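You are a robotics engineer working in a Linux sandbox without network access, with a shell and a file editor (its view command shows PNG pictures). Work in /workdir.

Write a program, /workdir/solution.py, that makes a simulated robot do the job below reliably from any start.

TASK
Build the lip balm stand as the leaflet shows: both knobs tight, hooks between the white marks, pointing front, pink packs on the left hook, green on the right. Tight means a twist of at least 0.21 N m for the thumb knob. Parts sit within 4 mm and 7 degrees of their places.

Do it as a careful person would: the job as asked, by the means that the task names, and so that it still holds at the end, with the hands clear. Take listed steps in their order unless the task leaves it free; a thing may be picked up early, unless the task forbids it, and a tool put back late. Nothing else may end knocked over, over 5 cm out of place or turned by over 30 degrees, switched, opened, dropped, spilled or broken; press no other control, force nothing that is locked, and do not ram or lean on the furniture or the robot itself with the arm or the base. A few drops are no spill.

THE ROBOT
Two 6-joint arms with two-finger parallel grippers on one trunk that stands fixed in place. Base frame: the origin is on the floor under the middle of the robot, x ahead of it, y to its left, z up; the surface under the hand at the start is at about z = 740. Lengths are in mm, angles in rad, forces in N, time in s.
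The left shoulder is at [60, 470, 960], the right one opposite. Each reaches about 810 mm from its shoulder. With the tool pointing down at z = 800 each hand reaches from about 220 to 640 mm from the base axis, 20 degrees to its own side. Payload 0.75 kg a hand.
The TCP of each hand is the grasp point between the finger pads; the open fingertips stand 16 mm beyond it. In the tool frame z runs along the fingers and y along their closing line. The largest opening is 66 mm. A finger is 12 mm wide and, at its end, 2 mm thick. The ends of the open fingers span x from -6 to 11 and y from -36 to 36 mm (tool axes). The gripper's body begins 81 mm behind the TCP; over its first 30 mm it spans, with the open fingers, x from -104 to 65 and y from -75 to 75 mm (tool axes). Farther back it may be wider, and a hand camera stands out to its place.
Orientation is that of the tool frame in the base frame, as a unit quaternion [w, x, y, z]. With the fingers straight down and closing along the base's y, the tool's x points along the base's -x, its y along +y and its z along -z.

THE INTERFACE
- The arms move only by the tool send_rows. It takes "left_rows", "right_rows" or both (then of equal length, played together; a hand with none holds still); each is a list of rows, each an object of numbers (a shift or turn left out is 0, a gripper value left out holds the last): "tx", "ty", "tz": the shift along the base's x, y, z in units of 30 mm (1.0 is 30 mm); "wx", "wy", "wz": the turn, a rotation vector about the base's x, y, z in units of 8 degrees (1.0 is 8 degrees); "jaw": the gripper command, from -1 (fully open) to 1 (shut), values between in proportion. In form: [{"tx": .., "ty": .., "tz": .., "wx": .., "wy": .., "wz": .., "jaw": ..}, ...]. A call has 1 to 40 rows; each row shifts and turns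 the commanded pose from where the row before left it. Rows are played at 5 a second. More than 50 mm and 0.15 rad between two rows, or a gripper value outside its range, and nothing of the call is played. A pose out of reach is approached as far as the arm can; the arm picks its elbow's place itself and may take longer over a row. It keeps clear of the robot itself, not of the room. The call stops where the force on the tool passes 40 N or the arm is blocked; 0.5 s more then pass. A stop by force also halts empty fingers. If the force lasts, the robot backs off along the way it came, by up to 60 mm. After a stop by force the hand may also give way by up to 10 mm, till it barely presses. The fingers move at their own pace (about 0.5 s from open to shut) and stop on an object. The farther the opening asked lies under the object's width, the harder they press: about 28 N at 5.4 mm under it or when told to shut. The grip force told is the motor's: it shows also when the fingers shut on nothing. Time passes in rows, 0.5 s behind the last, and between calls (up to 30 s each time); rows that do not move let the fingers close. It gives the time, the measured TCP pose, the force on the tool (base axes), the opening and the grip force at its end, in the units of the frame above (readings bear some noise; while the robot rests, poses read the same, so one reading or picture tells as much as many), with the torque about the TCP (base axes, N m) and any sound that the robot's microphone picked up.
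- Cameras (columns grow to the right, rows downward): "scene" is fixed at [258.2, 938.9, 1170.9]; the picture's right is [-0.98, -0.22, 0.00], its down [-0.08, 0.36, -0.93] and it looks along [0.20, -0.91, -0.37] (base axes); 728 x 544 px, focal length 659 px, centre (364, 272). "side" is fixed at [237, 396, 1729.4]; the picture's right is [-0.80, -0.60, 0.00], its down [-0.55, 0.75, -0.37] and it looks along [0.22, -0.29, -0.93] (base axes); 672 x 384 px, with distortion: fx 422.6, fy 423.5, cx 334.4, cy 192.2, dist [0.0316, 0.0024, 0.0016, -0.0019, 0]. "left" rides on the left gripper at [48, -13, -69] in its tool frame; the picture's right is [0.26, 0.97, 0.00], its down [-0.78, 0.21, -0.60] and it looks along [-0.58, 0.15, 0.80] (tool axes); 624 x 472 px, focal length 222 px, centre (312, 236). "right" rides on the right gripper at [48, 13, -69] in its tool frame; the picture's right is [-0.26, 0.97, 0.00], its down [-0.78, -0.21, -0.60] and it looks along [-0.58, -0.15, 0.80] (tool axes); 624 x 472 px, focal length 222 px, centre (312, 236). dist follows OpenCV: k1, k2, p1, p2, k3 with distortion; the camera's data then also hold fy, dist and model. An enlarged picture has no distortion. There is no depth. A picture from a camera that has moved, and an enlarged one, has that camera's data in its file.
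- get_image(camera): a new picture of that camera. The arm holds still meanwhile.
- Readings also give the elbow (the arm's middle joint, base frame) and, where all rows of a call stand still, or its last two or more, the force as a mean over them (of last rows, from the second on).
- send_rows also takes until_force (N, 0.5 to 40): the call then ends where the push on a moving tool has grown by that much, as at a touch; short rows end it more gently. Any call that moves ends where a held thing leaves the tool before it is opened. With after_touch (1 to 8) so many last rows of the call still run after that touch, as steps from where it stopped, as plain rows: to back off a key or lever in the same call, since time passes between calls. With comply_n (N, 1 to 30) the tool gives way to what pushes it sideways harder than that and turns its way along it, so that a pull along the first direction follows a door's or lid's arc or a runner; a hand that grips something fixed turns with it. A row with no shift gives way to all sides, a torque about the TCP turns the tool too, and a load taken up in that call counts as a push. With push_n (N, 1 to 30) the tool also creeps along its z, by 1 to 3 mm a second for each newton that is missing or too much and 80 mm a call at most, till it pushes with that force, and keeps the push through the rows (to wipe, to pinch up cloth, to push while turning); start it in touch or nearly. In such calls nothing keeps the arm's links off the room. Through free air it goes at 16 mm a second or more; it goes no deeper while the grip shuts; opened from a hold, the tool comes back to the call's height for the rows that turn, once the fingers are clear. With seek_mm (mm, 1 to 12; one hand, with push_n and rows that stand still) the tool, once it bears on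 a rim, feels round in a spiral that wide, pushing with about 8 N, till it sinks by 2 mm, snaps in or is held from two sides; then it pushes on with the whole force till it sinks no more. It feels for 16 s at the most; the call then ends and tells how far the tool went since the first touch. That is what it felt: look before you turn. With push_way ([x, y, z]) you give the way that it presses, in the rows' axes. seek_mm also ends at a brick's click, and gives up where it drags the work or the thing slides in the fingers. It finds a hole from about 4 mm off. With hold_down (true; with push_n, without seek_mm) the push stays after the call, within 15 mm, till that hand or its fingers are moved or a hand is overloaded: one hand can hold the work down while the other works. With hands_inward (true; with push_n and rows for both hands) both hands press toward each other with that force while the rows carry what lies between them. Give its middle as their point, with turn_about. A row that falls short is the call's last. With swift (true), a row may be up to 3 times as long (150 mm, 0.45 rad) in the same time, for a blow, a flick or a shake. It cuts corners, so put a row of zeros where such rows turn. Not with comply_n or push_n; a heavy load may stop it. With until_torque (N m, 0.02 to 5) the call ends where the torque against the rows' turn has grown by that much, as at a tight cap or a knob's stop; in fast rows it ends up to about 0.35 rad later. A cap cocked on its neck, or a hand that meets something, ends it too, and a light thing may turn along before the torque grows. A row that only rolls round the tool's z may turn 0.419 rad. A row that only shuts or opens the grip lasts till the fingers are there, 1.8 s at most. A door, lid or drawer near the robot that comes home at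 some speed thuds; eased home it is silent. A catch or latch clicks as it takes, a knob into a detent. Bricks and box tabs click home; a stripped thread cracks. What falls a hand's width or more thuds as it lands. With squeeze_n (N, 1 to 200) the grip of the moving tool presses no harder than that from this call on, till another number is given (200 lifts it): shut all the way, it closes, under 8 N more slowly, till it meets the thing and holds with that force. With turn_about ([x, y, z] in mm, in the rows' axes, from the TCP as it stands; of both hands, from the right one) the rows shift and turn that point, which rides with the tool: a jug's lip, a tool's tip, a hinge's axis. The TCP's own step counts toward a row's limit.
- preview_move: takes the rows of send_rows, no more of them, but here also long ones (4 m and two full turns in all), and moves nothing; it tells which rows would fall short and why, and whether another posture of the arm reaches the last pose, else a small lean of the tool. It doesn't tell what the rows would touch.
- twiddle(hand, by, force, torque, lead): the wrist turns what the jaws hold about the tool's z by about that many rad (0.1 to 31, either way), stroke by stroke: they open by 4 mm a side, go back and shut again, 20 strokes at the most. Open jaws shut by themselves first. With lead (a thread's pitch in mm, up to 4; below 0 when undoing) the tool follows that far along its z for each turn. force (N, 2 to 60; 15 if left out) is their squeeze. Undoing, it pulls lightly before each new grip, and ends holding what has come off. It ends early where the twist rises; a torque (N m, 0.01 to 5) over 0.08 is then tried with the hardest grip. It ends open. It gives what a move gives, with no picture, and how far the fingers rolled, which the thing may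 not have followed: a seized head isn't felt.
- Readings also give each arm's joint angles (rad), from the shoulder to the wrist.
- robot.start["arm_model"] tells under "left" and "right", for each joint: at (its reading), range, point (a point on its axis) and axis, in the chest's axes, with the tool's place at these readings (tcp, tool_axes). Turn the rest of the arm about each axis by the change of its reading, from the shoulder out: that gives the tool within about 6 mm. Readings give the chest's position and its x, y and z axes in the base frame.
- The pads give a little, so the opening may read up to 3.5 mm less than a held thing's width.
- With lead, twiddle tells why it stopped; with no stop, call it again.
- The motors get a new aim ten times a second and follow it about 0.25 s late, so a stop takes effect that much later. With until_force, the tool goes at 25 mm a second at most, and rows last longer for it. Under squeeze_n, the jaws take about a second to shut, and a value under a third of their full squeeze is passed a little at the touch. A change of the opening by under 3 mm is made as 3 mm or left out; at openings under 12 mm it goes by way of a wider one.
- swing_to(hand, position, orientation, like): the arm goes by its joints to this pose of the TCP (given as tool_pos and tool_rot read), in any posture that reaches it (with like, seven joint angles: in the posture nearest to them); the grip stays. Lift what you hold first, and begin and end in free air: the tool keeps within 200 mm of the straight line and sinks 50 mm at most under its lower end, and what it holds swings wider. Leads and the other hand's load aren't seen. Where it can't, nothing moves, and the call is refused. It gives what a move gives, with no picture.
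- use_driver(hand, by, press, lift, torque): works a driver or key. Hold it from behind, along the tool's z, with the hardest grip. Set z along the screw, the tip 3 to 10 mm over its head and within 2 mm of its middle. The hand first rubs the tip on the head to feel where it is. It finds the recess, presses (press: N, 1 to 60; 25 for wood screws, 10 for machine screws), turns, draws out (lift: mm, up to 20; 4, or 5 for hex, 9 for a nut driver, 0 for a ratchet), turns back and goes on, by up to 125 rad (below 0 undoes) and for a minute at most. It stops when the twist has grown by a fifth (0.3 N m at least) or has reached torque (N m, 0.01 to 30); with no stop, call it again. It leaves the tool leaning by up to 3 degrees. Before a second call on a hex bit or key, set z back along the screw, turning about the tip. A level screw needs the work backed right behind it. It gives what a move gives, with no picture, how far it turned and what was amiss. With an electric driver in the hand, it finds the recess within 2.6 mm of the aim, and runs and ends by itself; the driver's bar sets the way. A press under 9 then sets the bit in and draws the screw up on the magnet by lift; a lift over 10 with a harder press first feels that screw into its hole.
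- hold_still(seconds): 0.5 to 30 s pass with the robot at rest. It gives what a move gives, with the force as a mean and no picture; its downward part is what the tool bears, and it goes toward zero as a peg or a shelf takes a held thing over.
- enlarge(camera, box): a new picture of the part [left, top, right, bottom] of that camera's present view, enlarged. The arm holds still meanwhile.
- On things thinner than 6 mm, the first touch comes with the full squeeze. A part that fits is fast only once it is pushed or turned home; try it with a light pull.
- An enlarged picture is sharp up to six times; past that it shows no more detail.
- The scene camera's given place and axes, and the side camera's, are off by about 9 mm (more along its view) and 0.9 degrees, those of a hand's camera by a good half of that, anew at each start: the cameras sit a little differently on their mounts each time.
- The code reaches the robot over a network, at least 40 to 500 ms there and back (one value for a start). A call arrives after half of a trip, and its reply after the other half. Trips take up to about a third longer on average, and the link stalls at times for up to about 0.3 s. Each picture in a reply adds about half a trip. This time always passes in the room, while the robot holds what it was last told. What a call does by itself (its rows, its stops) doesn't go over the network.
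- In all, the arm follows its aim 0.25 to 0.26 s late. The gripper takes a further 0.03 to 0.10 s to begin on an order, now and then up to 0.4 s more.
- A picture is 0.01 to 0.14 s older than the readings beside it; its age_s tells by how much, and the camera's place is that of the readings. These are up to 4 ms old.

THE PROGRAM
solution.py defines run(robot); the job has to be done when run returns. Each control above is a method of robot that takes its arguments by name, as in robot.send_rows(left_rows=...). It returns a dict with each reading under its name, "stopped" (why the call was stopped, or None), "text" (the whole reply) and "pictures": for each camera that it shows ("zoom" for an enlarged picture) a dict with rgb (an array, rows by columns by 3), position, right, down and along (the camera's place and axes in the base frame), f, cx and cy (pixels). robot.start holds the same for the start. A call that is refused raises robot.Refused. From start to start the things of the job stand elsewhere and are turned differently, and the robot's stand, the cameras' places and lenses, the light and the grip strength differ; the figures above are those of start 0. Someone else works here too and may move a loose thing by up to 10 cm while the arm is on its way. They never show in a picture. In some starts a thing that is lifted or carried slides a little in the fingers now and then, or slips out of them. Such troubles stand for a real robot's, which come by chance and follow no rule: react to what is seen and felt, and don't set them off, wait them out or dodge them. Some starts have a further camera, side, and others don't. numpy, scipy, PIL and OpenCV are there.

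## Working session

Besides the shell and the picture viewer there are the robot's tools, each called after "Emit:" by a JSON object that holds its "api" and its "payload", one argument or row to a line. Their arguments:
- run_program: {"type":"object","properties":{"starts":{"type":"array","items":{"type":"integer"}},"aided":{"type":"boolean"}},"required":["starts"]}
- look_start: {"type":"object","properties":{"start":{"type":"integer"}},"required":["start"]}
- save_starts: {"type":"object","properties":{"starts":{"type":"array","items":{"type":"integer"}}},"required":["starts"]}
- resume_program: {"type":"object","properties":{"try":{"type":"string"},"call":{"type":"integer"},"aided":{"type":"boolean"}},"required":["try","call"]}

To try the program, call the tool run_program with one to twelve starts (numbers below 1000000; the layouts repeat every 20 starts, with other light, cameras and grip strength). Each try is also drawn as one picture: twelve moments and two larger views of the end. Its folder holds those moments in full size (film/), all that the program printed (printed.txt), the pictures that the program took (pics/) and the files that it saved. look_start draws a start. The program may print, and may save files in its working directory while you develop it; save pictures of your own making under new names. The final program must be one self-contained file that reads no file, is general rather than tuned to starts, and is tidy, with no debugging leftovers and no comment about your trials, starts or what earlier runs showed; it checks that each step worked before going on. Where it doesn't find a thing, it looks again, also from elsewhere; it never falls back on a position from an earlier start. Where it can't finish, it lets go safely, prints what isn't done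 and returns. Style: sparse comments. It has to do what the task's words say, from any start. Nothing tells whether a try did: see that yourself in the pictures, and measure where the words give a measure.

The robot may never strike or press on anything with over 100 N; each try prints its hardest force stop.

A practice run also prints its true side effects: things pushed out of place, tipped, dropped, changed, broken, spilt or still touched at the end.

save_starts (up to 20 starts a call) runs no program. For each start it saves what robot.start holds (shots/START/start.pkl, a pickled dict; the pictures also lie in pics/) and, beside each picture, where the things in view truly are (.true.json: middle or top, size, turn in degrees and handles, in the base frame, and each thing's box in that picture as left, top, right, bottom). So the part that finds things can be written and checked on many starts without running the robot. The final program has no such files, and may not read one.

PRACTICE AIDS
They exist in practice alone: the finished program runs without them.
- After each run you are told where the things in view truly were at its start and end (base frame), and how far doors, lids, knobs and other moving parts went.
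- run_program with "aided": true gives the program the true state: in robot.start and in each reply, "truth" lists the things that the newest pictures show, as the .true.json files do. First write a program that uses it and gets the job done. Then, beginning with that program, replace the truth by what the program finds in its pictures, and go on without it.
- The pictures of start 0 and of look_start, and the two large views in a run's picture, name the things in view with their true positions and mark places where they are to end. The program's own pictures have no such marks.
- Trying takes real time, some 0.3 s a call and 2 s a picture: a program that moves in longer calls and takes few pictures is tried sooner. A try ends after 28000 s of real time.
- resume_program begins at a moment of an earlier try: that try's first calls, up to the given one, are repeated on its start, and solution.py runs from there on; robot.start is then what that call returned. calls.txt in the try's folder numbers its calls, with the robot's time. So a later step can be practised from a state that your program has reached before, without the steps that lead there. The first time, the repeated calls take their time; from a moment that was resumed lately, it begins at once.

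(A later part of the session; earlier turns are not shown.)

```bash
cd /workdir; cat src/d_vision.py
```

```text
from c_parts import *

# ---------------------------------------------------------------- what is believed

class Belief:
    """The state of the Kalman filter."""

    def __init__(self):
        self.x, self.P = np.zeros(0), np.zeros((0, 0))

    def grow(self, count):
        n = len(self.x)
        self.x, self.P = np.pad(self.x, (0, count)), np.pad(self.P, (0, count))
        return slice(n, n + count)

    def reset(self, part, covariance):
        self.x[part] = self.P[part] = self.P[:, part] = 0
        self.P[part, part] = covariance

    def fade(self, part, kept, sigmas):
        self.x[part] *= kept
        self.P[part] *= kept
        self.P[:, part] *= kept
        self.P[part, part] += np.diag(sigmas ** 2 * (1 - kept ** 2))


class Body:
    """A thing or a camera whose pose is known, up to a nudge, in its parent's frame."""

    def __init__(self, belief, kind=None):
        self.belief, self.kind, self.shape = belief, kind, SHAPES.get(kind)
        self.part, self.parent, self.local = belief.grow(6), None, None

    def place(self, parent, local, sigmas, pivot=(0, 0, 0)):
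        """Sets the pose anew; sigmas are in the parent's axes, about the body's point pivot."""
        A = lever(-local[:3, :3] @ pivot)
        self.parent, self.local = parent, local
        self.belief.reset(self.part, A @ np.diag(np.square(sigmas)) @ A.T)

    def loosen(self, sigmas, pivot=(0, 0, 0)):
        A = lever(-self.local[:3, :3] @ pivot)
        self.belief.P[self.part, self.part] += A @ np.diag(np.square(sigmas)) @ A.T

    def state(self, x):
        """The pose and its derivative by the state."""
        above, J = self.parent.state(x) if self.parent else (np.eye(4), np.zeros((6, len(x))))
        M = above @ nudge(self.local, x[self.part])
        J = lever(M[:3, 3] - above[:3, 3]) @ J
        J[:, self.part] += np.kron(np.eye(2), above[:3, :3])
        return M, J

    @property
    def seat(self):
        return nudge(self.local, self.belief.x[self.part])

    @property
    def pose(self):
        return self.parent.pose @ self.seat if self.parent else self.seat


class Camera(Body):
    def __init__(self, belief, start, name, arm=None):
        super().__init__(belief)
        data, self.name = start["pictures"][name], name
        pose = frame(rotation(turn_of(np.c_[data["right"], data["down"], data["along"]])), data["position"])
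        if arm:
            self.place(arm, inverse(arm.pose) @ pose, [4.5] * 3 + [0.006] * 3)
        else:
            self.place(None, pose, [8, 12, 8] + [0.012] * 3)
        self.lens = Lens(self, data["f"], np.array([data["cx"], data["cy"]]) - 0.5, np.array(data["rgb"].shape[1::-1]))


# ---------------------------------------------------------------- matching outlines in pictures

TONES = {"dark": unit([1, 1, 1]), "red": unit([-2, 1, 1]), "pink": unit([-1, 1.3, -0.3]),
         "green": unit([1.3, -1, -0.3]), "wood": unit([-1, 0, 1])}


class Lens:
    """How a camera maps points to pixels."""

    def __init__(self, camera, f, centre, size):
        self.camera, self.f, self.centre, self.size = camera, f, centre, size

    def pixel(self, points):
        return points[..., :2] / np.maximum(points[..., 2:], 1e-3) * self.f + self.centre

    def inside(self, points, border=3):
        x = self.pixel(points)
        return (points[..., 2] > 15) & (x > border).all(-1) & (x < self.size - 1 - border).all(-1)

    def framing(self, points, margin):
        """The box that holds these points and margin mm round them, and the lens of its enlargement."""
        points = apply(inverse(self.camera.pose), points)
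        x, scale = self.pixel(points), self.f / max(points[:, 2].mean(), 30)
        low, high = (np.clip(v, 0, self.size) for v in (x.min(0) - margin * scale, x.max(0) + margin * scale))
        share = min(1, max(*((high - low) / self.size), 1 / 6, 0.15 * scale))
        half = share * self.size / 2
        low = np.clip((low + high) / 2 - half, 0, self.size - 2 * half)
        return np.r_[low, low + 2 * half].round(), Lens(self.camera, self.f / share, (self.centre - low) / share, self.size)


class Picture(Lens):
    def __init__(self, data, camera):
        self.rgb = data["rgb"]
        super().__init__(camera, data["f"], np.array([data["cx"], data["cy"]]) - 0.5, np.array(self.rgb.shape[1::-1]))
        self.log = np.log(cv2.GaussianBlur(self.rgb.astype(np.float32), (0, 0), 0.7) + 14)
        grey = self.log.mean(2)
        self.grain = float(np.median(np.abs(grey[:, 2:] - grey[:, :-2]))) + 1e-3
        self.maps = {}

    def edge_maps(self, tone, reach):
        if (tone, reach) not in self.maps:
            shrink = 1 if reach < 4 else 2 if reach < 12 else 3
            image = cv2.resize(self.log, None, fx=1 / shrink, fy=1 / shrink, interpolation=cv2.INTER_AREA)
            self.maps[tone, reach] = edge_maps(image, tone, round(reach / shrink), 2 * self.grain / shrink), shrink
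        return self.maps[tone, reach]

    def crossings(self, marks, reach, tone):
        """Places and strengths of the edges that cross each mark's normal within reach pixels."""
        steps, normal = np.arange(-reach - 1, reach + 2), marks.normal
        line = marks.pixel[:, None] + steps[:, None] * normal[:, None]
        total = 0
        for side in (-2.4, -1.2, 0, 1.2, 2.4):
            at = (line + side * normal[:, None, ::-1] * [-1, 1]).astype(np.float32)
            total = total + cv2.remap(self.log, at, None, cv2.INTER_LINEAR, borderMode=cv2.BORDER_REPLICATE)
        slope = (total[:, 2:] - total[:, :-2]) / 5
        size = norm(slope)
        if tone:
            signed, known = slope @ TONES[tone] * marks.polarity[:, None], marks.polarity[:, None] != 0
            if tone == "dark":
                size = np.where(known & (signed <= 0), 0, size)
            else:
                size = np.where(known, np.maximum(signed, 0) * 1.5, size * 0.6)
        a, b, c = size[:, :-2], size[:, 1:-1], size[:, 2:]
        peak = (b > a) & (b >= c) & (b > 1.6 * self.grain + 0.008)
        place = steps[2:-2] + np.clip(0.5 * (a - c) / np.minimum(a - 2 * b + c, -1e-6), -0.5, 0.5)
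        # The logarithm draws an edge toward its dark side.
        place = place + (0.5 * (slope ** 3).sum(2) / ((slope ** 2).sum(2) + 1e-6))[:, 1:-1]
        return place, peak * b / (b + 0.06 + 3 * self.grain)


def edge_maps(image, tone, reach, noise):
    """For 16 directions: how clear an edge that faces that way lies within reach pixels."""
    image = cv2.GaussianBlur(image, (0, 0), 0.6)
    gx, gy = cv2.Sobel(image, -1, 1, 0, scale=0.25), cv2.Sobel(image, -1, 0, 1, scale=0.25)
    if tone:
        mix = (TONES[tone] * (1 if tone == "dark" else 2)).astype(np.float32)
        gx, gy = gx @ mix, gy @ mix
    else:
        best = np.argmax(gx * gx + gy * gy, 2)[..., None]
        gx, gy = (np.take_along_axis(g, best, 2)[..., 0] * 1.6 for g in (gx, gy))
    size = np.hypot(gx, gy) + 1e-9
    clear = np.maximum(size - noise, 0)
    clear /= clear + (0.2 if tone == "dark" else 0.08)
    r, maps = max(1, reach), []
    disc = cv2.getStructuringElement(cv2.MORPH_ELLIPSE, (2 * r + 1, 2 * r + 1))
    for a in np.arange(16 if tone else 8, dtype=np.float32) * np.pi / 8:
        match = (gx * np.cos(a) + gy * np.sin(a)) / size
        near = clear * np.clip(((match if tone else np.abs(match)) - 0.88) / 0.08, 0, 1)
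        near = cv2.blur(cv2.dilate(near, disc), (r | 1, r | 1))
        maps.append(near - 0.6 * cv2.blur(near, (8 * r + 9, 8 * r + 9)))
    return np.array(maps if tone else maps + maps)


class Marks:
    """Evenly spread points on the edges of a body that a picture shows, for a state x + basis @ z."""

    def __init__(self, picture, body, solids, x, basis, most=300):
        (C, Jc), (M, Jm) = picture.camera.state(x), body.state(x)
        shape, view = body.shape, inverse(C) @ M
        eye = inverse(view)[:3, 3]
        a, b, out, visible, polarity = shape.lines(eye)
        shown = np.flatnonzero(visible)
        counts = np.maximum(2, (norm(b - a)[shown] / 0.5).astype(int))
        edge, count = np.repeat(shown, counts), np.repeat(counts, counts)
        share = (np.arange(len(edge)) - np.repeat(np.cumsum(counts) - counts, counts) + 0.5) / count
        points = a[edge] + (b - a)[edge] * share[:, None]
        seen = apply(view, points)
        run = picture.pixel(apply(view, points + (b - a)[edge] / count[:, None])) - picture.pixel(seen)
        length = np.cumsum(np.r_[0, norm(run) * picture.inside(seen)])
        self.step = max(5, length[-1] / most)
        k = np.flatnonzero(np.diff(np.floor(length / self.step + 0.5)))
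        k = k[~hidden(points[k], eye, shape.solids, -0.05)]
        k = k[~hidden(apply(M, points[k]), C[:3, 3], solids, 0.3)]
        self.picture, self.body, self.edge, self.share = picture, body, edge[k], share[k]
        self.points, self.pixel = points[k], picture.pixel(seen[k])
        self.normal = unit(run[k, ::-1] * [-1, 1])
        outward = picture.pixel(apply(view, self.points + 0.2 * out[self.edge])) - self.pixel
        self.normal *= np.where((outward * self.normal).sum(1) >= 0, 1, -1)[:, None]
        self.polarity, self.weight = polarity[self.edge], shape.edges[self.edge, 14]
        J = (Jm - lever(M[:3, 3] - C[:3, 3]) @ Jc) @ basis
        arms = self.points @ M[:3, :3].T
        motion = C[:3, :3].T @ (J[:3] + np.cross(J[3:].T, arms[:, None]).transpose(0, 2, 1))
        self.scale = picture.f / seen[k, 2]
        self.flow = (motion[:, :2] - (seen[k, :2] / seen[k, 2:])[..., None] * motion[:, 2:]) * self.scale[:, None, None]
        self.across = np.einsum("ni,nik->nk", self.normal, self.flow)
        self.sigma = np.hypot(0.35, 0.12 * self.scale)
        group = shape.edges[self.edge, 16].astype(int)
        fellows = np.bincount(group)[group]
        self.credit = self.weight * np.minimum(0.7, (0.9 + fellows * self.step / 500) / fellows)


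class Match:
    """Fits bodies' outlines to pictures. pairs holds (picture, body); cover(body, x) gives what may hide it."""

    def __init__(self, belief, pairs, cover):
        self.belief, self.pairs, self.cover, rows = belief, pairs, cover, []
        for picture, body in pairs:
            (C, Jc), (M, Jm) = picture.camera.state(belief.x), body.state(belief.x)
            rows.append((Jm - lever(M[:3, 3] - C[:3, 3]) @ Jc) * np.repeat([1, 100], 3)[:, None])
        J = np.concatenate(rows)
        spread, ways = np.linalg.eigh(J @ belief.P @ J.T)
        self.basis = belief.P @ J.T @ ways[:, spread > 1e-6] / np.sqrt(spread[spread > 1e-6])
        self.z, self.quality, self.count, self.marks = np.zeros(self.basis.shape[1]), 0.0, 0, []

    def sample(self, z):
        x = self.belief.x + self.basis @ z
        marks = [Marks(picture, body, self.cover(body, x), x, self.basis) for picture, body in self.pairs]
        return [m for m in marks if len(m.edge)]

    def search(self, marks, keep, reach):
        """Tries a grid along the ways in which the outline is free to move most."""
        across = np.concatenate([m.across for m in marks])
        spread, ways = np.linalg.eigh(across.T @ across / len(across))
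        sigmas, ways = np.sqrt(np.maximum(spread[::-1], 1e-12)), ways[:, ::-1][:, :5]
        if sigmas[0] * reach < 4:
            return [self.z], max(2.0, sigmas[0] * reach)
        for radius in (2, 3, 4, 6, 8, 11, 15, 20, 28, 40, 56, 80):
            counts = (reach * sigmas[:5] / (0.9 * radius) + 0.35).astype(int)
            if np.prod(2.0 * counts + 1) <= 30000:
                break
        grid = np.stack(np.meshgrid(*[np.arange(-c, c + 1) for c in counts]), -1).reshape(-1, len(counts))
        grid = grid * 0.9 * radius / sigmas[:5]
        grid = grid[norm(grid) <= reach * 1.07].astype(np.float32)
        score, total = 0, 0
        for m in marks:
            k = np.arange(0, len(m.edge), max(1, len(across) // 110))
            maps, shrink = m.picture.edge_maps(m.body.shape.tone, radius)
            at = (m.pixel[k, :, None] + 0.5).astype(np.float32) + (m.flow[k] @ ways).astype(np.float32) @ grid.T
            u, v = (np.clip(at[:, i] / shrink, 0, maps.shape[2 - i] - 1).astype(np.int32) for i in (0, 1))
            way = np.round(np.arctan2(*m.normal[k].T[::-1]) * 8 / np.pi).astype(int) + 8 * (m.polarity[k] < 0)
            value, free = maps[way[:, None] % 16, v, u], m.polarity[k] == 0
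            if m.body.shape.tone:
                value[free] = 0.5 * np.maximum(value[free], maps[(way[free, None] + 8) % 16, v[free], u[free]])
            score, total = score + m.weight[k] @ value, total + m.weight[k].sum()
        score, found = score / total - 0.004 * norm(grid) ** 2, []
        while len(found) < keep and score.max() > -5:
            found.append(grid[score.argmax()])
            score[norm((grid - found[-1]) * sigmas[:5]) < 2 * radius] = -9
        return [ways @ g for g in found], 1.3 * radius + norm(sigmas[5:])

    def settle(self, z, radius, rounds):
        """Draws the outline to the nearest clear edges, from radius pixels down to a fraction of one."""
        for left in range(rounds, 0, -1):
            marks = self.sample(z)
            if sum(len(m.edge) for m in marks) < 8:
                return None
            found = [m.picture.crossings(m, int(2 * radius + 4), m.body.shape.tone) for m in marks]
            places, strengths = (np.concatenate(f) for f in zip(*found))
            across, sigma, credit, weight = (np.concatenate([getattr(m, name) for m in marks])
                                             for name in ("across", "sigma", "credit", "weight"))
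            step, rows = np.zeros_like(z), np.arange(len(places))
            for width in np.geomspace(max(radius, 0.6), max(0.5, radius / 4) if left > 1 else 0.4, 7):
                off = (places - (across @ step)[:, None]) / np.hypot(1.3 * sigma, width)[:, None]
                likely = strengths * np.exp(-0.5 * off * off)
                pick = likely.argmax(1)
                likely, place, strength = likely[rows, pick], places[rows, pick], strengths[rows, pick]
                w = credit * likely / (likely + 0.12) * np.minimum(1, 0.25 + strength) / (sigma ** 2 + 0.09 * width ** 2)
                information = (across.T * w) @ across + np.eye(len(z))
                step = np.linalg.solve(information, across.T @ (w * place) - z)
            z, radius = z + step, max(1.0, radius / 3)
        miss = place - across @ step
        hits = np.exp(-0.5 * miss ** 2 / (1.7 * sigma ** 2 + 0.25)) * np.minimum(1, 2.5 * strength)
        cuts = np.cumsum([len(m.edge) for m in marks])[:-1]
        for m, *found in zip(marks, *(np.split(v, cuts) for v in (hits, miss, w))):
            m.hits, m.miss, m.trust = found
            m.pixel = m.pixel + m.flow @ step
        return dict(z=z, information=information, quality=float(hits @ weight / weight.sum()), marks=marks, count=len(hits))

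    def run(self, keep=4, reach=3.2):
        marks = self.sample(self.z)
        self.count = expected = sum(len(m.edge) for m in marks)
        if expected < 8 or not len(self.z):
            return self
        starts, radius = self.search(marks, keep, reach)
        tries = [t for t in (self.settle(z, radius, 2 if radius < 5 else 3) for z in starts) if t]
        if tries:
            best = max(tries, key=lambda t: t["quality"] * min(1, t["count"] / expected / 0.7) ** 0.5 - 0.003 * t["z"] @ t["z"])
            vars(self).update(self.settle(best["z"], 1.5, 1) or best)
        return self

    def accept(self):
        shrink = np.linalg.inv(self.information) - np.eye(len(self.z))
        self.belief.x += self.basis @ self.z
        self.belief.P += self.basis @ shrink @ self.basis.T
```

```bash
cd /workdir; cat src/e_arm.py src/f_world.py
```

```text
import heapq
from d_vision import *

# ---------------------------------------------------------------- the arms

# Balls (x, y, z, radius) that fill a finger, with y from its tip's inner edge, and the rest of the hand.
FINGER_BALLS = np.array([[x, (16 - z) * 0.094 + r, z, r] for z, r, xs in [
    (15, 1.1, (-0.5, 3.6, 7.8)), (11, 1.8, (-1.3, 3.3, 7.9)), (5.5, 2.8, (-2.2, 3, 8)), (-2, 4.1, (-3.5, 2.3, 8.2)),
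    (-12, 5.9, (-5, 1.6, 8.4)), (-24, 8, (-7, 8.6)), (-38, 11, (-9, 14)), (-52, 12.5, (-13, 2, 17)), (-68, 13, (-9, 10))]
    for x in xs])
HAND_BALLS = np.array(
    [[x, y, -90, 14] for x in (-10, 10) for y in np.linspace(-63, 63, 7)]
    + [[x, y, z, 6] for x in (-17, 17) for y in (-71, 71) for z in (-83, -97)]
    + [[x, y, -97, 12] for x in (-22, 23) for y in (-30, 0, 30)]
    + [[57, 0, -83, 16], [36, 0, -88, 9], [-6, 0, -120, 30], [-48, 0, -125, 16]]
    + [[x, y, z, 23] for x, z in ((-94, -115), (-74, -124)) for y in (-6, 6)]
    + [[0, 0, -160, 36], [0, 0, -200, 38]], float) + [0, 0, 0, 4]
LIMB_RADIUS = 42.0
PAD = np.array([3.4, 0, 11])
# For each joint: the lead that overcomes its friction, its give per N m, its sag per N m of weight and its play.
BAND = np.array([1.5, 20, 7.5, 2, 3, 2.5]) / 1000
GIVE = np.array([23, 3.8, 4.4, 12.8, 27, 96]) / 1000
SAG = np.array([0, -2.7, -1.9, -8, -6.5, 0]) / 1000
PLAY = np.array([0.8, 0.8, 1.2, 2, 2, 2]) / 1000
DRIFT, WANDER = np.array([1.5, 4, 3.5, 2.5, 3, 3.5]) / 1000, np.array([1, 2.3, 2.4, 2, 3, 2]) / 1000


def hand_shape(side):
    s = Shape()
    s.box([-34, -77, -103], [36, 77, -77], weight=0)
    s.box([52, side * 14 - 14, -98], [73, side * 14 + 14, -76], weight=0)
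    s.box([-115, -24, -142], [-30, 24, -95], weight=0)
    s.box([-35, -28, -230], [28, 28, -100], weight=0)
    return s.finish()


class Arm:
    """One arm. Postures are joint readings; the belief holds how its base and joints truly differ from them."""

    def __init__(self, world, hand):
        self.world, self.belief, self.hand = world, world.belief, hand
        start = world.robot.start
        self.chain, self.side = Chain(start, hand), -1 if hand == "left" else 1
        self.shape = hand_shape(self.side)
        self.base = Body(self.belief)
        self.base.place(None, shift(self.chain.shoulder), [7, 5, 1.5, 0.003, 0.003, 0.005])
        self.offsets, self.play = self.belief.grow(6), self.belief.grow(6)
        self.belief.reset(self.offsets, np.diag(np.square([0.008, 0.006, 0.008, 0.04, 0.04, 0.04])))
        self.q = np.full(6, 99.0)
        self.read(start)
        self.camera = Camera(self.belief, start, hand, self)
        self.load, self.ahead, self.servo = None, [], Belief()
        self.slip, self.bias, self.band = (self.servo.grow(6) for _ in range(3))
        self.servo.reset(self.band, np.diag((0.2 * BAND) ** 2))
        self.resume(0.003)

    def read(self, reply):
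        # The joints are told more coarsely than the tool's place.
        q = np.array(reply[self.hand + "_joint angles"])[Chain.JOINTS]
        M, J = self.chain.jacobian(q)
        fine = J[:3].T @ np.linalg.solve(J[:3] @ J[:3].T + 4e4 * np.eye(3), reply[self.hand + "_tool_pos"] - M[:3, 3])
        last, self.q, self.width = self.q, q + fine, reply[self.hand + "_width"]
        self.twist = -np.array(reply[self.hand + "_torque"]) @ M[:3, 2]
        self.belief.fade(self.play, np.exp(-np.abs(self.q - last).max() / 0.6), PLAY)

    def errors(self, x=None):
        x = self.belief.x if x is None else x
        return nudge(self.base.local, x[self.base.part]) @ inverse(self.base.local), x[self.offsets] + x[self.play]

    def state(self, x):
        base, offsets = self.errors(x)
        M, by_joint = self.chain.jacobian(self.q + offsets)
        J = np.zeros((6, len(x)))
        J[:, self.base.part] = lever(M[:3, 3] - self.chain.shoulder)
        J[:, self.offsets] = J[:, self.play] = by_joint
        return base @ M, J

    def pose_at(self, Q, x=None):
        base, offsets = self.errors(x)
        return base @ self.chain.pose(Q + offsets)

    @property
    def pose(self):
        return self.pose_at(self.q)

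    def solve(self, M):
        base, offsets = self.errors()
        return self.chain.solve(inverse(base) @ M) - offsets

    def finger_balls(self, width):
        return np.concatenate([FINGER_BALLS * [1, s, 1, 1] + [0, s * width / 2, 0, 0] for s in (-1, 1)])

    def hand_balls(self, width):
        body = HAND_BALLS.copy()
        body[body[:, 0] > 30, 1] = 14 * self.side
        return body if width is None else np.r_[self.finger_balls(width), body]

    def limbs(self, Q):
        """Shoulder, elbow and wrist."""
        base, offsets = self.errors()
        links = self.chain.links(Q + offsets, 3)
        elbow, wrist = apply(base @ links[1], self.chain.elbow), apply(base @ links[2], self.chain.wrist)
        return self.chain.shoulder + 0 * elbow, elbow, wrist

    def limb_balls(self, Q):
        shoulder, elbow, wrist = (p[..., None, :] for p in self.limbs(Q))
        t = np.linspace(0.16, 1, 7)[:, None]
        limb = np.concatenate([wrist + t * (elbow - wrist), elbow + t * (shoulder - elbow)], -2)
        return np.concatenate([limb, np.full(limb.shape[:-1] + (1,), LIMB_RADIUS)], -1)

    def balls(self, Q, width):
        """Balls that fill the arm, the hand and its load."""
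        hand = np.r_[self.hand_balls(width), self.world.load_balls(self)]
        return np.concatenate([moved_balls(self.pose_at(Q), hand), self.limb_balls(Q)], -2)

    def solids(self, x):
        """What of this arm may hide things from a camera."""
        M, joints = self.pose_at(self.q, x), self.limbs(self.q)
        out = carried(self.shape.solids, M)
        for s, name in ((-1, "fingera"), (1, "fingerb")):
            out += carried(SHAPES[name].solids, M @ shift(0, s * self.width / 2, 0))
        for a, b in zip(joints, joints[1:]):
            planes = np.c_[np.r_[np.eye(3), -np.eye(3)], [-32, -32, -norm(b - a) - 25, -32, -32, -25]]
            out += carried([planes], facing(b - a, np.cross(Z, b - a), a))
        return out

    def sag(self, q):
        """How far the command has to lie beyond the joints for them to bear the arm's weight."""
        links = np.array(self.chain.links(q))
        axes = (links[:, :3, :3] @ self.chain.axes[:, :, None])[..., 0]
        points = (links[:, :3, :3] @ self.chain.points[:, :, None])[..., 0] + links[:, :3, 3]
        masses = [(5.4, points[2], 2), (5.4, points[4], 3), (9.1, apply(links[5] @ self.chain.home, [-9, 0, -110]), 6)]
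        return SAG * sum(weight * (np.cross(p - points, -Z) * axes).sum(1) * (np.arange(6) < joints) / 1000
                         for weight, p, joints in masses)

    def send(self, aims, width=None, **options):
        rows = []
        for aim in aims:
            for step in between(self.aim, aim, 49, 0.44 if options.get("swift") else 0.148):
                d = gap(self.aim, step) / np.repeat([30, 8 * DEG], 3)
                rows.append(dict(zip(("tx", "ty", "tz", "wx", "wy", "wz"), map(float, d))))
                self.aim = step
        if width is not None:
            rows = [dict(row, jaw=float(1 - np.clip(width, 0, 66) / 33)) for row in rows]
        for k in range(0, len(rows), 40):
            reply = self.world.call("send_rows", **{self.hand + "_rows": rows[k:k + 40]}, **options)
            if reply["stopped"] or "out of reach" in reply["text"]:
                self.resume()
                return False
        return True

    def by_slip(self):
        """How the joints' targets change with a shift of the commanded pose and a turn in its own axes."""
        M, J = self.chain.jacobian(self.q)
        return np.linalg.solve(J, block_diag(np.eye(3), M[:3, :3]))

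    def resume(self, doubt=0.012):
        """The robot doesn't tell its commanded pose; at the start and after a stop it is reckoned from the joints."""
        self.aim, self.sense, self.learnt = self.chain.pose(self.q + self.sag(self.q)), np.zeros(6), self.q
        A = np.linalg.inv(self.by_slip())
        self.servo.reset(self.slip, A @ np.diag((0.6 * BAND + doubt) ** 2) @ A.T)
        self.servo.reset(self.bias, np.diag(DRIFT ** 2))

    def learn(self):
        """Corrects that reckoning, and the leads, from where the joints have come to rest in free air."""
        servo, moved = self.servo, self.q - self.learnt
        servo.fade(self.bias, np.exp(-np.abs(moved).max() / 0.3), DRIFT)
        A = np.c_[-self.by_slip(), np.eye(6), np.diag(self.sense)]
        noise = np.diag(WANDER ** 2 + (0.5 * BAND) ** 2 * (moved * self.sense < 0.001))
        miss, spread = self.chain.solve(self.aim) - self.lead(self.q), A @ servo.P @ A.T + noise
        gain = servo.P @ A.T @ np.linalg.inv(spread + noise * max(0, miss @ np.linalg.solve(spread, miss) / 8 - 1))
        servo.x, servo.P = servo.x + gain @ miss, servo.P - gain @ A @ servo.P
        slip, self.learnt = servo.x[self.slip].copy(), self.q
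        self.aim, servo.x[self.slip] = nudge(self.aim, np.r_[slip[:3], self.aim[:3, :3] @ slip[3:]]), 0

    def lead(self, q):
        return q + self.sag(q) + self.servo.x[self.bias] + (BAND + self.servo.x[self.band]) * self.sense

    def drive(self, path, width=None, force=0 * Z, point=PAD, **options):
        """Goes through these postures, leading each joint by its friction and by its share of a force at point."""
        aims, last = [], self.q
        for q, F in zip(path, np.broadcast_to(force, (len(path), 3))):
            moving = np.abs(q - last) > 0.001
            self.sense, last = np.where(moving, np.sign(q - last), self.sense), np.where(moving, q, last)
            M, J = self.chain.jacobian(q)
            wrench = np.r_[F, np.cross(M[:3, :3] @ point, F)]
            aims.append(self.chain.pose(self.lead(q) + GIVE * (J.T @ wrench) / 1000))
        return self.send(aims, width, **options)

    def press(self, force, point=PAD):
        """Presses where the hand is, and eases off again."""
        ramp = np.array([0.2, 0.4, 0.6, 0.8, 1, 1, 1])[:, None]
        self.drive([self.q] * len(ramp), force=ramp * force, point=point)
        self.drive([self.q] * 3, force=np.array([[0.6], [0.3], [0]]) * force, point=point)

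    def line(self, M, step=8.0, **options):
        path = self.solve(np.array(between(self.pose, M, step, step / 200)))
        if self.chain.slack(path).min() < -0.05 or np.abs(np.diff(np.r_[[self.q], path], axis=0)).max() > 0.5:
            raise Trouble("the straight way is out of reach")
        self.world.make_room(self, path)
        return self.drive(path, **options)

    def settle(self, M, point=PAD, tolerance=1.0, rounds=3):
        """Brings the hand to M in free air, judged at this point of the tool's frame."""
        for _ in range(rounds):
            miss, q = gap(self.pose @ shift(point), M @ shift(point)), self.solve(M)
            if norm(miss[:3]) < tolerance and norm(miss[3:]) < tolerance / 70:
                break
            self.learnt = self.q
            self.drive([q, q])
            self.learn()
        return norm(apply(self.pose, point) - apply(M, point))

    def grip(self, width, **options):
        self.send([self.aim] * 3, width, **options)

    def spaced(self, corners, step):
        """Postures along straight joint moves through corners, at most step mm of the hand's way apart."""
        out = [corners[0]]
        for a, b in zip(corners, corners[1:]):
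            M = self.chain.pose(np.linspace(a, b, 9))
            way = max(max(norm(d[:3]), 300 * norm(d[3:])) for d in map(gap, M, M[1:]))
            out += list(np.linspace(a, b, int(8 * way / step) + 2)[1:])
        return np.array(out)

    def paced(self, corners, clearance):
        """One posture for each row: slow at the corners and near things, fast in the open."""
        path = []
        for ends in zip(corners, corners[1:]):
            Q = self.spaced(ends, 5)
            k, last = 0, len(Q) - 1
            speed = np.clip(0.15 * clearance(Q) + 1, 1.5, 6 if self.load else 8.5)
            speed[[0, -1]] = 1.5
            away = np.abs(np.arange(len(Q)) - np.arange(len(Q))[:, None])
            speed = np.sqrt(speed ** 2 + 4 * away).min(1)
            while k < last:
                k = min(last, k + speed[int(k)])
                path.append(Q[0] + (Q[-1] - Q[0]) * k / last)
        return path


def moved_balls(M, balls):
    centres = apply(M, balls[:, :3])
    return np.concatenate([centres, np.broadcast_to(balls[:, 3:], centres.shape[:-1] + (1,))], -1)


def ball_gap(a, b):
    """The least distance between two sets of balls, for each set in a."""
    pa, pb = a[..., :3].astype(np.float32), np.swapaxes(b[..., :3], -1, -2).astype(np.float32)
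    square = (pa * pa).sum(-1)[..., None] + (pb * pb).sum(-2)[..., None, :] - 2 * pa @ pb
    return ((np.sqrt(np.maximum(square, 0)) - b[..., None, :, 3].astype(np.float32)).min(-1) - a[..., 3]).min(-1)


def block_gap(balls, blocks):
    """The least distance from the table and the blocks, for each set of balls; 60 stands for more."""
    flat = balls.reshape(-1, 4).astype(np.float32)
    least = np.minimum(flat[:, 2] - TABLE, 60 + flat[:, 3])
    points, low, high = np.ascontiguousarray(flat[:, :3].T), flat[:, :3].min(0) - 100, flat[:, :3].max(0) + 100
    for pose, half in blocks:
        extent = np.abs(pose[:3, :3]) @ half
        if (pose[:3, 3] + extent > low).all() and (pose[:3, 3] - extent < high).all():
            back = inverse(pose)[:3].astype(np.float32)
            d = np.abs(back[:, :3] @ points + back[:, 3:]) - half[:, None].astype(np.float32)
            inside = np.minimum(d.max(0), 0)
            np.maximum(d, 0, out=d)
            least = np.minimum(least, np.sqrt((d * d).sum(0)) + inside)
    return (least - flat[:, 3]).reshape(balls.shape[:-1]).min(-1)


def route(arm, start, goal, clearance, margin=22.0):
    """A way in joint space that keeps the margin, or as much of it as its ends have; None if there is none."""
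    ends, rng = np.array([start, goal]), np.random.default_rng(0)
    have, poses = clearance(ends) - 1.5, arm.pose_at(ends)
    probes = np.array([[0, 0, 0], [0, 120, -90], [-120, 0, -90.0]])

    def free(Q):
        away = norm(apply(arm.pose_at(Q), probes)[:, None] - apply(poses, probes)).max(-1)
        return clearance(Q) >= np.minimum(margin, (have + 0.15 * np.maximum(away - 10, 0)).min(1))

    if free(arm.spaced(ends, 14)).all():
        return ends
    near = [shift(0, 0, up) @ M @ shift(0, 0, -back) for M in poses for up in (0, 40, 100, 180) for back in (0, 40, 100)]
    mixed = start + rng.uniform(-0.1, 1.1, (260, 6)) * (goal - start) + rng.normal(0, 0.25, (260, 6)) - [0, 0.15, 0, 0, 0, 0]
    nodes = np.r_[arm.solve(np.array(near)), mixed]
    nodes = nodes[arm.chain.slack(nodes) > 0]
    nodes = np.r_[ends, nodes[free(nodes)]] if len(nodes) else ends
    cost = norm((nodes[:, None] - nodes) * [500, 500, 350, 170, 200, 150])
    queue, before, checks = [(0.0, 0.0, 0, 0)], {}, 0
    while queue and 1 not in before and checks < 900:
        _, spent, node, parent = heapq.heappop(queue)
        if node in before:
            continue
        checks += 1
        if node == parent or free(arm.spaced(nodes[[parent, node]], 14)).all():
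            before[node] = parent
            for other in set(range(len(nodes))) - set(before):
                total = spent + cost[node, other] + 30
                heapq.heappush(queue, (total + 1.5 * cost[other, 1] - 1e4 * (other == 1), total, other, node))
    if 1 not in before:
        return None
    chain = [1]
    while chain[-1]:
        chain.append(before[chain[-1]])
    return nodes[chain[::-1]]
from e_arm import *

# ---------------------------------------------------------------- the world and looking at it

LYING = np.array([1, 1, 0.05, 0.0004, 0.0004, 0.015])
IN_HAND = np.array([1.5, 0.5, 2.5, 0.025, 0.05, 0.025])
SLIP = np.array([2.5, 0.2, 2.5, 0.008, 0.08, 0.008])


class World:
    def __init__(self, robot):
        self.robot, self.belief, self.things = robot, Belief(), []
        self.arms = [Arm(self, hand) for hand in HANDS]
        self.scene = Camera(self.belief, robot.start, "scene")
        self.fingers = [Body(self.belief, kind) for kind in ("fingera", "fingerb")]
        self.room = [(shift(0, 0, TABLE), np.array([170, 800, 90]))]
        self.random = np.random.default_rng(0)

    def call(self, name, **arguments):
        reply = getattr(self.robot, name)(**arguments)
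        if "left_joint angles" in reply:
            for arm in self.arms:
                arm.read(reply)
        return reply

    def other(self, arm):
        return self.arms[arm is self.arms[0]]

    def add(self, kind, parent, local, sigmas):
        body = Body(self.belief, kind)
        body.place(parent, local, sigmas)
        self.things.append(body)
        return body

    def all(self, *kinds):
        return [body for body in self.things if body.kind in kinds]

    def furnish(self):
        """Adds what is to be kept clear of: the leaning leaflet, the things beyond the rack and the shirts."""
        rack = self.all("rack")[0].pose[:3, 3]
        leaflet = shift(rack[0] + 172, rack[1], TABLE) @ spin(30 * DEG * Y) @ shift(100, 0, 150)
        self.room += [(leaflet, np.array([100, 560, 170])), (shift(rack + [0, 280, 0]), np.array([300, 220, 220])),
                      (shift(450, -680, TABLE), np.array([300, 250, 80]))]

    # ---- keeping clear

    def blocks(self, skip=()):
        out = list(self.room)
        for body in self.things:
            if body not in skip and body.parent not in self.arms:
                M = body.pose
                out += [(M @ pose, half) for pose, half in body.shape.blocks]
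        return out

    def load_balls(self, arm):
        return moved_balls(arm.load.seat, arm.load.shape.balls) if arm.load else np.zeros((0, 4))

    def clearance(self, arm, width, skip=(), alone=False, load=True):
        """A function that tells how much room the arm has in postures Q."""
        blocks, other = self.blocks(skip), self.other(arm)
        hand = np.r_[arm.hand_balls(width), self.load_balls(arm)[:None if load else 0]]
        far = hand[(hand[:, 2] > -140) & ((np.arange(len(hand)) % 3 == 0) | (hand[:, 3] > 9))]
        others = np.r_[moved_balls(other.pose, other.hand_balls(other.width)), other.limb_balls(other.q)]
        if other.load and other.load not in skip:
            others = np.r_[others, moved_balls(other.pose, self.load_balls(other))]

        def room(Q):
            M, limb = arm.pose_at(Q), arm.limb_balls(Q)
            balls = np.concatenate([moved_balls(M, hand), limb[:, :-2]], 1)
            least = np.minimum(block_gap(balls, blocks), ball_gap(moved_balls(M, far), limb[:, 1:]) + 30)
            return least if alone else np.minimum(least, ball_gap(balls, others) - 4)
        return room

    def travel(self, arm, goal, width=None):
        """Takes the arm to a posture by a free way; the other arm makes room if it has to."""
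        for attempt in range(4):
            room = self.clearance(arm, max(arm.width, width or 0))
            alone = self.clearance(arm, max(arm.width, width or 0), alone=True)(goal[None])[0]
            way = room(goal[None])[0] >= min(alone, 12) - 1 or attempt
            way = route(arm, arm.q, goal, room, 28 if attempt < 2 else 14) if way else None
            if way is None:
                if attempt == 0 and not self.parked(self.other(arm)):
                    self.park(self.other(arm))
                continue
            if arm.load:
                arm.load.loosen(SLIP, apply(inverse(arm.load.seat), PAD))
            if not arm.drive(arm.paced(way, room), width):
                raise Trouble("the %s arm was stopped on its way" % arm.hand)
            arm.learn()
            return
        raise Trouble("no free way for the %s arm" % arm.hand)

    def make_room(self, arm, path):
        """Sends the other arm away if it is idle and stands near this path."""
        other = self.other(arm)
        if not other.load and ball_gap(arm.balls(path, arm.width), other.balls(other.q, other.width)).min() < 10:
            self.park(other)

    def rest(self, arm):
        return arm.solve(facing(-Z, Y, [270, -arm.side * 350, 1090]))

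    def parked(self, arm):
        return np.abs(arm.q - self.rest(arm)).max() < 0.15

    def park(self, arm):
        room = self.clearance(arm, arm.width)
        way = route(arm, arm.q, self.rest(arm), room, 28)
        way = route(arm, arm.q, self.rest(arm), room, 8) if way is None else way
        if way is None or not arm.drive(arm.paced(way, room)):
            raise Trouble("the %s arm can't withdraw" % arm.hand)

    # ---- looking

    def cover(self, body, x):
        out = [solid for arm in self.arms for solid in arm.solids(x)]
        for thing in self.things:
            if thing is not body:
                out += carried(thing.shape.solids, thing.state(x)[0] if thing.parent else nudge(thing.local, x[thing.part]))
        return out

    def snap(self, camera, points=None, margin=15.0):
        if points is not None:
            box, lens = camera.lens.framing(points, margin)
            if lens.f > 1.1 * camera.lens.f:
                return Picture(self.call("enlarge", camera=camera.name, box=[int(v) for v in box])["pictures"]["zoom"], camera)
        return Picture(self.call("get_image", camera=camera.name)["pictures"][camera.name], camera)

    def fit(self, picture, *bodies, least=0.4):
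        """Matches the bodies in the picture: True if they are there, False if not, None if it can't show."""
        match = Match(self.belief, [(picture, body) for body in bodies], self.cover).run()
        if match.count < 14:
            return None
        if match.quality >= least:
            match.accept()
        return match.quality >= least

    def look(self, camera, bodies, points, margin=15.0):
        picture, seen = self.snap(camera, points, margin), {}
        for body in bodies:
            seen[body] = self.fit(picture, body)
            if seen[body] is False and body.parent in self.arms:
                kept = self.belief.P.copy()
                body.loosen(2.5 * SLIP, apply(inverse(body.seat), PAD))
                seen[body] = self.fit(picture, body)
                self.belief.P = self.belief.P if seen[body] else kept
        return seen

    def gauge_fingers(self, arm):
        """Finds where the hand's camera sits from the fingers that it sees."""
        for width in (36, 64):
            arm.grip(width)
            picture = self.snap(arm.camera, apply(arm.pose, [[0, -width / 2, 10], [0, width / 2, 10], [0, 0, -15]]), 22)
            for finger, side in zip(self.fingers, (-1, 1)):
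                finger.place(arm, shift(0, side * arm.width / 2, 0), [0.2, 0.4, 0.2, 0.001, 0.001, 0.001])
            match = Match(self.belief, [(picture, finger) for finger in self.fingers], lambda body, x: []).run()
            if match.quality > 0.5:
                match.accept()

    def doubt(self, a, b, point, tolerances):
        """The derivative by the state of how a lies against b at point, in units of the tolerances."""
        (A, Ja), (B, Jb) = a.state(self.belief.x), b.state(self.belief.x)
        J = (lever(point - A[:3, 3]) @ Ja - lever(point - B[:3, 3]) @ Jb) / np.array(tolerances)[:, None]
        return J

    def promise(self, lens, bodies, J):
        """The doubt that a picture through this lens would leave."""
        match = Match(self.belief, [(lens, body) for body in bodies], self.cover)
        information = np.eye(len(match.z))
        for m in match.sample(match.z):
            if len(m.edge) >= 14:
                information += (m.across.T * (0.6 * m.credit / m.sigma ** 2)) @ m.across
        gain = J @ match.basis
        return np.trace(J @ self.belief.P @ J.T - gain @ (np.eye(len(match.z)) - np.linalg.inv(information)) @ gain.T)

    def viewpoints(self, arm, points, tried, count=14, steep=(0.05, 1.2)):
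        """Free postures from which the arm's camera sees most of these points."""
        n, centre = 1500, points.mean(0)
        azimuth, rise = self.random.uniform(0, 2 * np.pi, n), self.random.uniform(*steep, n)
        ways = np.c_[np.cos(azimuth) * np.cos(rise), np.sin(azimuth) * np.cos(rise), np.sin(rise)]
        near = max(170, 1.5 * norm(points - centre).max())
        distance = self.random.uniform(near, near + 230, n)
        eyes = centre + ways * distance[:, None]
        down = unit(np.cross(ways, self.random.normal(size=(n, 3))))
        C = np.tile(np.eye(4), (n, 1, 1))
        C[:, :3] = np.stack([np.cross(down, -ways), down, -ways, eyes], -1)
        Q = arm.solve(C @ spin(-0.4 * X) @ inverse(arm.camera.seat))
        fresh = np.min([1 - ways @ unit(eye - centre) for eye in tried] + [np.ones(n)], 0) > 0.04
        order = np.flatnonzero((arm.chain.slack(Q) > 0.12) & fresh)[:160]
        other = self.other(arm)
        if len(order):
            order = order[self.clearance(arm, arm.width)(Q[order]) > 25]
        if len(order):
            swept = other.balls(np.array([other.q, *other.ahead]), other.width)[:, ::2].reshape(-1, 4)
            order = order[ball_gap(arm.balls(Q[order], arm.width)[:, ::2], swept) > 25]
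        solids = other.solids(self.belief.x) + [s for b in self.all("rack") for s in carried(b.shape.solids, b.pose)]
        cost = [hidden(points, eyes[k], solids).mean() + distance[k] / 900 + np.abs(Q[k] - arm.q).max() / 12 for k in order]
        chosen = []
        for k in order[np.argsort(cost)]:
            if len(chosen) < count and all(ways[k] @ ways[j] < 0.96 for j in chosen):
                chosen.append(k)
        return Q[chosen]

    def best_view(self, arm, bodies, points, J, tried, **options):
        now, scores = arm.q, []
        candidates = self.viewpoints(arm, points, tried, **options)
        for arm.q in candidates:
            left = self.promise(arm.camera.lens.framing(points, 15)[1], bodies, J)
            scores.append(np.log(left) + 0.08 * np.abs(arm.q - now).max())
        arm.q = now
        return candidates[np.argmin(scores)] if scores else None

    def survey(self, a, b, points, tolerances, watcher, moves=3, also=()):
        """Looks, and moves the watcher to look again, till it is known how a lies against b. Tells whether a was seen."""
        bodies = [body for body in (*also, b, a) if body not in self.arms]
        cameras, tried, votes = [self.scene] + [arm.camera for arm in self.arms], [], []
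        for move in range(moves + 1):
            while cameras:
                J = self.doubt(a, b, points.mean(0), tolerances)
                now = np.trace(J @ self.belief.P @ J.T)
                left = [self.promise(camera.lens.framing(points, 15)[1], bodies, J) for camera in cameras]
                if any(votes) and (now < 1 or min(left) > 0.93 * now):
                    break
                camera = cameras.pop(int(np.argmin(left)))
                votes.append(self.look(camera, bodies, points)[a])
                tried.append(camera.pose[:3, 3])
            J = self.doubt(a, b, points.mean(0), tolerances)
            if move == moves or not watcher or any(votes) and np.trace(J @ self.belief.P @ J.T) < 1 or votes.count(False) >= 4:
                break
            goal = self.best_view(watcher, bodies, points, J, tried)
            if goal is None:
                break
            self.travel(watcher, goal)
            cameras = [watcher.camera]
        return any(votes)
```

```bash
cd /workdir; cat src/g_plan.py
```

```text
from f_world import *

# ---------------------------------------------------------------- choosing grasps

BACK = shift(0, 0, -45)
SOCKET_X, STAND_Y, FLOOR_Z, SHOULDER_Z, BAR_Z, STUD_Z, HOOK_X = 98.0, 30.0, 12.0, 202.3, 222.55, 236.0, 42.0
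HOLE = np.array([0, 0, 102.1])
KNOB_GRIP, STROKE_STEP, LEAD = 12.5 * Z, 0.135, 1.25 / (2 * np.pi)


def grips(points, closing, approach, pitches, width, cost=lambda point, pitch: 0.0):
    """Tool poses in a part's frame, each with its width and a price."""
    out = []
    for point, pitch, flip in itertools.product(points, pitches, (1, -1)):
        pose = facing(rotation(closing * pitch * DEG) @ approach, flip * closing, point) @ shift(-PAD)
        out.append((pose, width, cost(np.array(point), abs(pitch))))
    return out


def all_grips(kind):
    ring, sides = range(-165, 181, 15), [(X, Y), (X, -Y), (Y, X), (Y, -X)]
    if kind == "post":
        points = [(0, 0, z) for z in (45, 75, 100, 125, 150, 175)]
        return sum((grips(points, *side, range(-60, 61, 15), 16, lambda p, a: abs(p[2] - 110) / 60 + a / 60) for side in sides), [])
    if kind == "bar":
        points = [(x, 0, 10) for x in (-60, -30, 0, 30, 60)]
        return (grips(points, Y, -Z, ring, 6, lambda p, a: abs(p[0]) / 25 + a / 120)
                + grips(points, Z, Y, ring, 20, lambda p, a: abs(p[0]) / 25 + 1.5))
    if kind == "knob":
        round_ = sum((grips([KNOB_GRIP], rotation(Z * a * DEG) @ X, -Z, ring, 30, lambda p, a: a / 40) for a in range(0, 180, 15)), [])
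        return [(pose @ shift(PAD * X), width, cost) for pose, width, cost in round_]
    if kind == "hook":
        return (grips([(0, 0, -1), (-9, 0, -5), (9, 0, -5)], Y, -Z, range(-105, 106, 15), 12, lambda p, a: abs(p[0]) / 15)
                + sum((grips([rod_point(y) for y in (24, 45, 68)], rotation(Y * roll * DEG) @ X, Y, ring, 4,
                             lambda p, a: 0.6 - p[1] / 60 + abs(roll) / 90) for roll in range(-60, 91, 15)), []))
    points = [(s * x, 0, z) for s in (-1, 1) for x, z in ((16, 104), (16, 87), (20, 55), (20, 28))] + [(0, 0, 7), (0, 0, 86)]
    return grips(points, Y, -Z, ring, 2, lambda p, a: 0.6 * (p[2] < 80))


class Grips:
    """The ways to hold one kind of part."""

    def __init__(self, arm, kind):
        poses, widths, costs = (np.array(v) for v in zip(*all_grips(kind)))
        blocks = [(shift(0, 0, 1e4) @ pose, half) for pose, half in SHAPES[kind].blocks]
        good = np.zeros(len(poses), bool)
        for width in set(widths):
            balls = moved_balls(shift(0, 0, 1e4) @ poses[widths == width], arm.hand_balls(width + 6))
            good[widths == width] = block_gap(balls, blocks) > 1.4
        self.poses, self.widths, self.costs = poses[good], widths[good], costs[good]


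class Planner:
    def __init__(self, world):
        self.world = world
        self.grips = {kind: Grips(world.arms[0], kind) for kind in ("post", "bar", "knob", "hook", "pink", "green")}

    def price(self, arm, tools, widths, part, spare=6.0):
        """What it costs the arm to go along each row of tool poses; infinite where it can't."""
        Q = arm.solve(tools)
        slack = arm.chain.slack(Q).min(1)
        smooth = np.abs(np.diff(Q, axis=1)).max((1, 2)) < 0.9
        cost, blocks = np.full(len(tools), np.inf), self.world.blocks([part])
        body = self.world.clearance(arm, None, [part], alone=True, load=False)
        for width in set(widths):
            k = np.flatnonzero((slack > 0.05) & smooth & (widths == width))
            if len(k):
                fingers = block_gap(moved_balls(tools[k], arm.finger_balls(width + spare)), blocks).min(1)
                k, fingers = k[fingers > 0.6], fingers[fingers > 0.6]
            if len(k):
                room = body(Q[k].reshape(-1, 6)).reshape(len(k), -1).min(1)
                cost[k] = np.where(room > 1, 8 / (np.abs(room) + 3) + 1.5 / (fingers + 0.5) + 0.12 / slack[k], np.inf)
        return cost

    def taking(self, arm, part, pose, poses, widths):
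        at = pose @ poses
        return self.price(arm, np.stack([at @ BACK, at @ shift(0, 0, -20), at, shift(0, 0, 45) @ at], 1), widths, part)

    def putting(self, arm, part, ways, poses, widths):
        """For each grip the price of the best of the ways, and that way's number."""
        costs = []
        for way in ways:
            tools = np.array(way) @ poses[:, None]
            costs.append(self.price(arm, np.concatenate([tools, tools[:, -1:] @ BACK], 1), widths, part))
        return np.min(costs, 0), np.argmin(costs, 0)

    def meeting(self, giver, taker, part, given, taken):
        """Where the part can pass from one hand to the other with these grips: a price and the part's pose."""
        world, n = self.world, 1500
        H = np.tile(np.eye(4), (n, 1, 1))
        H[:, :3, :3] = Rotation.from_quat(world.random.normal(size=(n, 4))).as_matrix()
        H[:, :3, 3] = world.random.uniform([270, -230, 880], [480, 230, 1130], (n, 3)) - H[:, :3, :3] @ part.shape.middle
        Q = [arm.solve(np.stack([H @ pose @ BACK, H @ pose], 1)) for arm, (pose, _) in ((giver, given), (taker, taken))]
        slack = np.minimum(giver.chain.slack(Q[0]), taker.chain.slack(Q[1])).min(1)
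        slack[np.abs(np.diff(np.concatenate(Q, 2), axis=1)).max((1, 2)) > 0.6] = 0
        k = np.argsort(-slack)[:50]
        k = k[slack[k] > 0.12]
        if not len(k):
            return np.inf, None
        a, b = Q[0][k, 1], Q[1][k, 1]
        rooms = [world.clearance(arm, 30, [part], alone=True, load=False)(q) for arm, q in ((giver, a), (taker, b))]
        rooms += [block_gap(moved_balls(H[k], part.shape.balls), world.blocks([part])),
                  ball_gap(giver.limb_balls(a), taker.limb_balls(b)),
                  ball_gap(moved_balls(H[k], part.shape.balls), np.concatenate([giver.limb_balls(a), taker.limb_balls(b)], 1))]
        room = np.min(rooms, 0)
        cost = np.where(room > 20, 20 / np.maximum(room, 1) + 0.15 / slack[k], np.inf)
        return cost.min(), H[k[cost.argmin()]]

    def passing(self, giver, part, first, second, held):
        """The cheapest pair of grips for a change of hands, given each hand's prices."""
        taker, grips, pairs = self.world.other(giver), self.grips[part.kind], []
        options = [[k for k in np.argsort(cost)[:count] if np.isfinite(cost[k])] for cost, count in ((first, 150), (second, 150))]
        if not all(options):
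            return None
        theirs = np.array([np.concatenate([moved_balls(grips.poses[j] @ shift(0, 0, back), taker.hand_balls(grips.widths[j] + 14))
                                           for back in (0, -25)]) for j in options[1]])
        for i in options[0]:
            pose, width = held or (grips.poses[i], grips.widths[i])
            room = ball_gap(theirs, moved_balls(pose, giver.hand_balls(width + 10)))
            opposed = grips.poses[options[1], :3, 2] @ pose[:3, 2]
            pairs += [(first[i] + second[j] + 25 / r + max(0, o), i, j) for j, r, o in zip(options[1], room, opposed) if r > 6]
        plans = []
        for cost, i, j in sorted(pairs)[:40]:
            if len(plans) < 4:
                given, taken = held or (grips.poses[i], grips.widths[i]), (grips.poses[j], grips.widths[j])
                extra, pose = self.meeting(giver, taker, part, given, taken)
                plans += [(cost + extra + 2.5, giver, given, pose, taken)] * bool(np.isfinite(extra))
        return min(plans, key=lambda plan: plan[0], default=None)

    def plan(self, part, ways):
        """How to get the part into a hand that can take it along one of the ways.

        Gives a price, the first hand and its grip, and for a change of hands the part's pose and the second grip."""
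        world, grips, plans = self.world, self.grips[part.kind], []
        puts = {arm: self.putting(arm, part, ways, grips.poses, grips.widths)[0] + grips.costs for arm in world.arms}
        if part.parent in world.arms:
            arm = part.parent
            held = inverse(part.seat), arm.width
            cost = self.putting(arm, part, ways, held[0][None], np.array([held[1]]))[0][0]
            if np.isfinite(cost):
                return cost, arm, held, None, None
            return self.passing(arm, part, np.zeros(1), puts[world.other(arm)], held)
        takes = {arm: self.taking(arm, part, part.pose, grips.poses, grips.widths) for arm in world.arms}
        for arm in world.arms:
            k = np.argmin(takes[arm] + puts[arm])
            plans.append(((takes[arm] + puts[arm])[k], arm, (grips.poses[k], grips.widths[k]), None, None))
        for arm in world.arms:
            first, second = takes[arm] + grips.costs / 2, puts[world.other(arm)]
            if first.min() + second.min() + 3.5 < min(plan[0] for plan in plans):
                plans += filter(None, [self.passing(arm, part, first, second, None)])
        best = min(plans, key=lambda plan: plan[0])
        return best if np.isfinite(best[0]) else None

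    def stroke(self, knob, pose):
        """The hand and its poses, in the frame of the knob at pose, for the best clockwise stroke."""
        best = 0, None, None
        for arm, pitch in ((a, p) for p in sorted(range(-70, 71, 10), key=abs) for a in self.world.arms):
            grip = facing(rotation(X * pitch * DEG) @ -Z, X, KNOB_GRIP) @ shift(-PAD * [0.4, 0, 1])
            grips = np.array([spin(-Z * STROKE_STEP * k) @ grip for k in range(100)])
            tools, run = pose @ grips, 0
            ways = np.stack([tools @ shift(0, 0, -25), tools], 1)
            free = self.price(arm, ways, np.full(100, 31), knob, 12) < 3.2
            smooth = np.r_[False, np.abs(np.diff(arm.solve(tools), axis=0)).max(1) < 0.33]
            for k in range(100):
                run = free[k] * (run * smooth[k] + 1)
                score = run / (1 + abs(pitch) / 40)
                if run >= 5 and score > best[0]:
                    best = score, arm, grips[k + 1 - run:k + 1]
            if best[0] > 35:
                break
        return best[1:]


# ---------------------------------------------------------------- where the parts go

def downward(pose, height, turns):
    """Ways straight down to a pose, for each turn about the upright that leaves the part looking the same."""
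    return [[shift(0, 0, h) @ pose @ spin(Z * 2 * np.pi * k / turns) for h in (height + 25, height, 0)] for k in range(turns)]


def rod_point(y):
    """The middle of a hook's rod at this distance before the bar."""
    return np.array([0, -y, np.interp(y, [G['hf'], G['hl'], G['hty']], np.array([0, G['hs'], G['htz']]) - G['hz'])])


def onto_rod(hook, depth):
    return [[hook @ shift(rod_point(y) - HOLE) for y in (G['hty'] + 25, G['hty'], G['hl'], depth)]]
```

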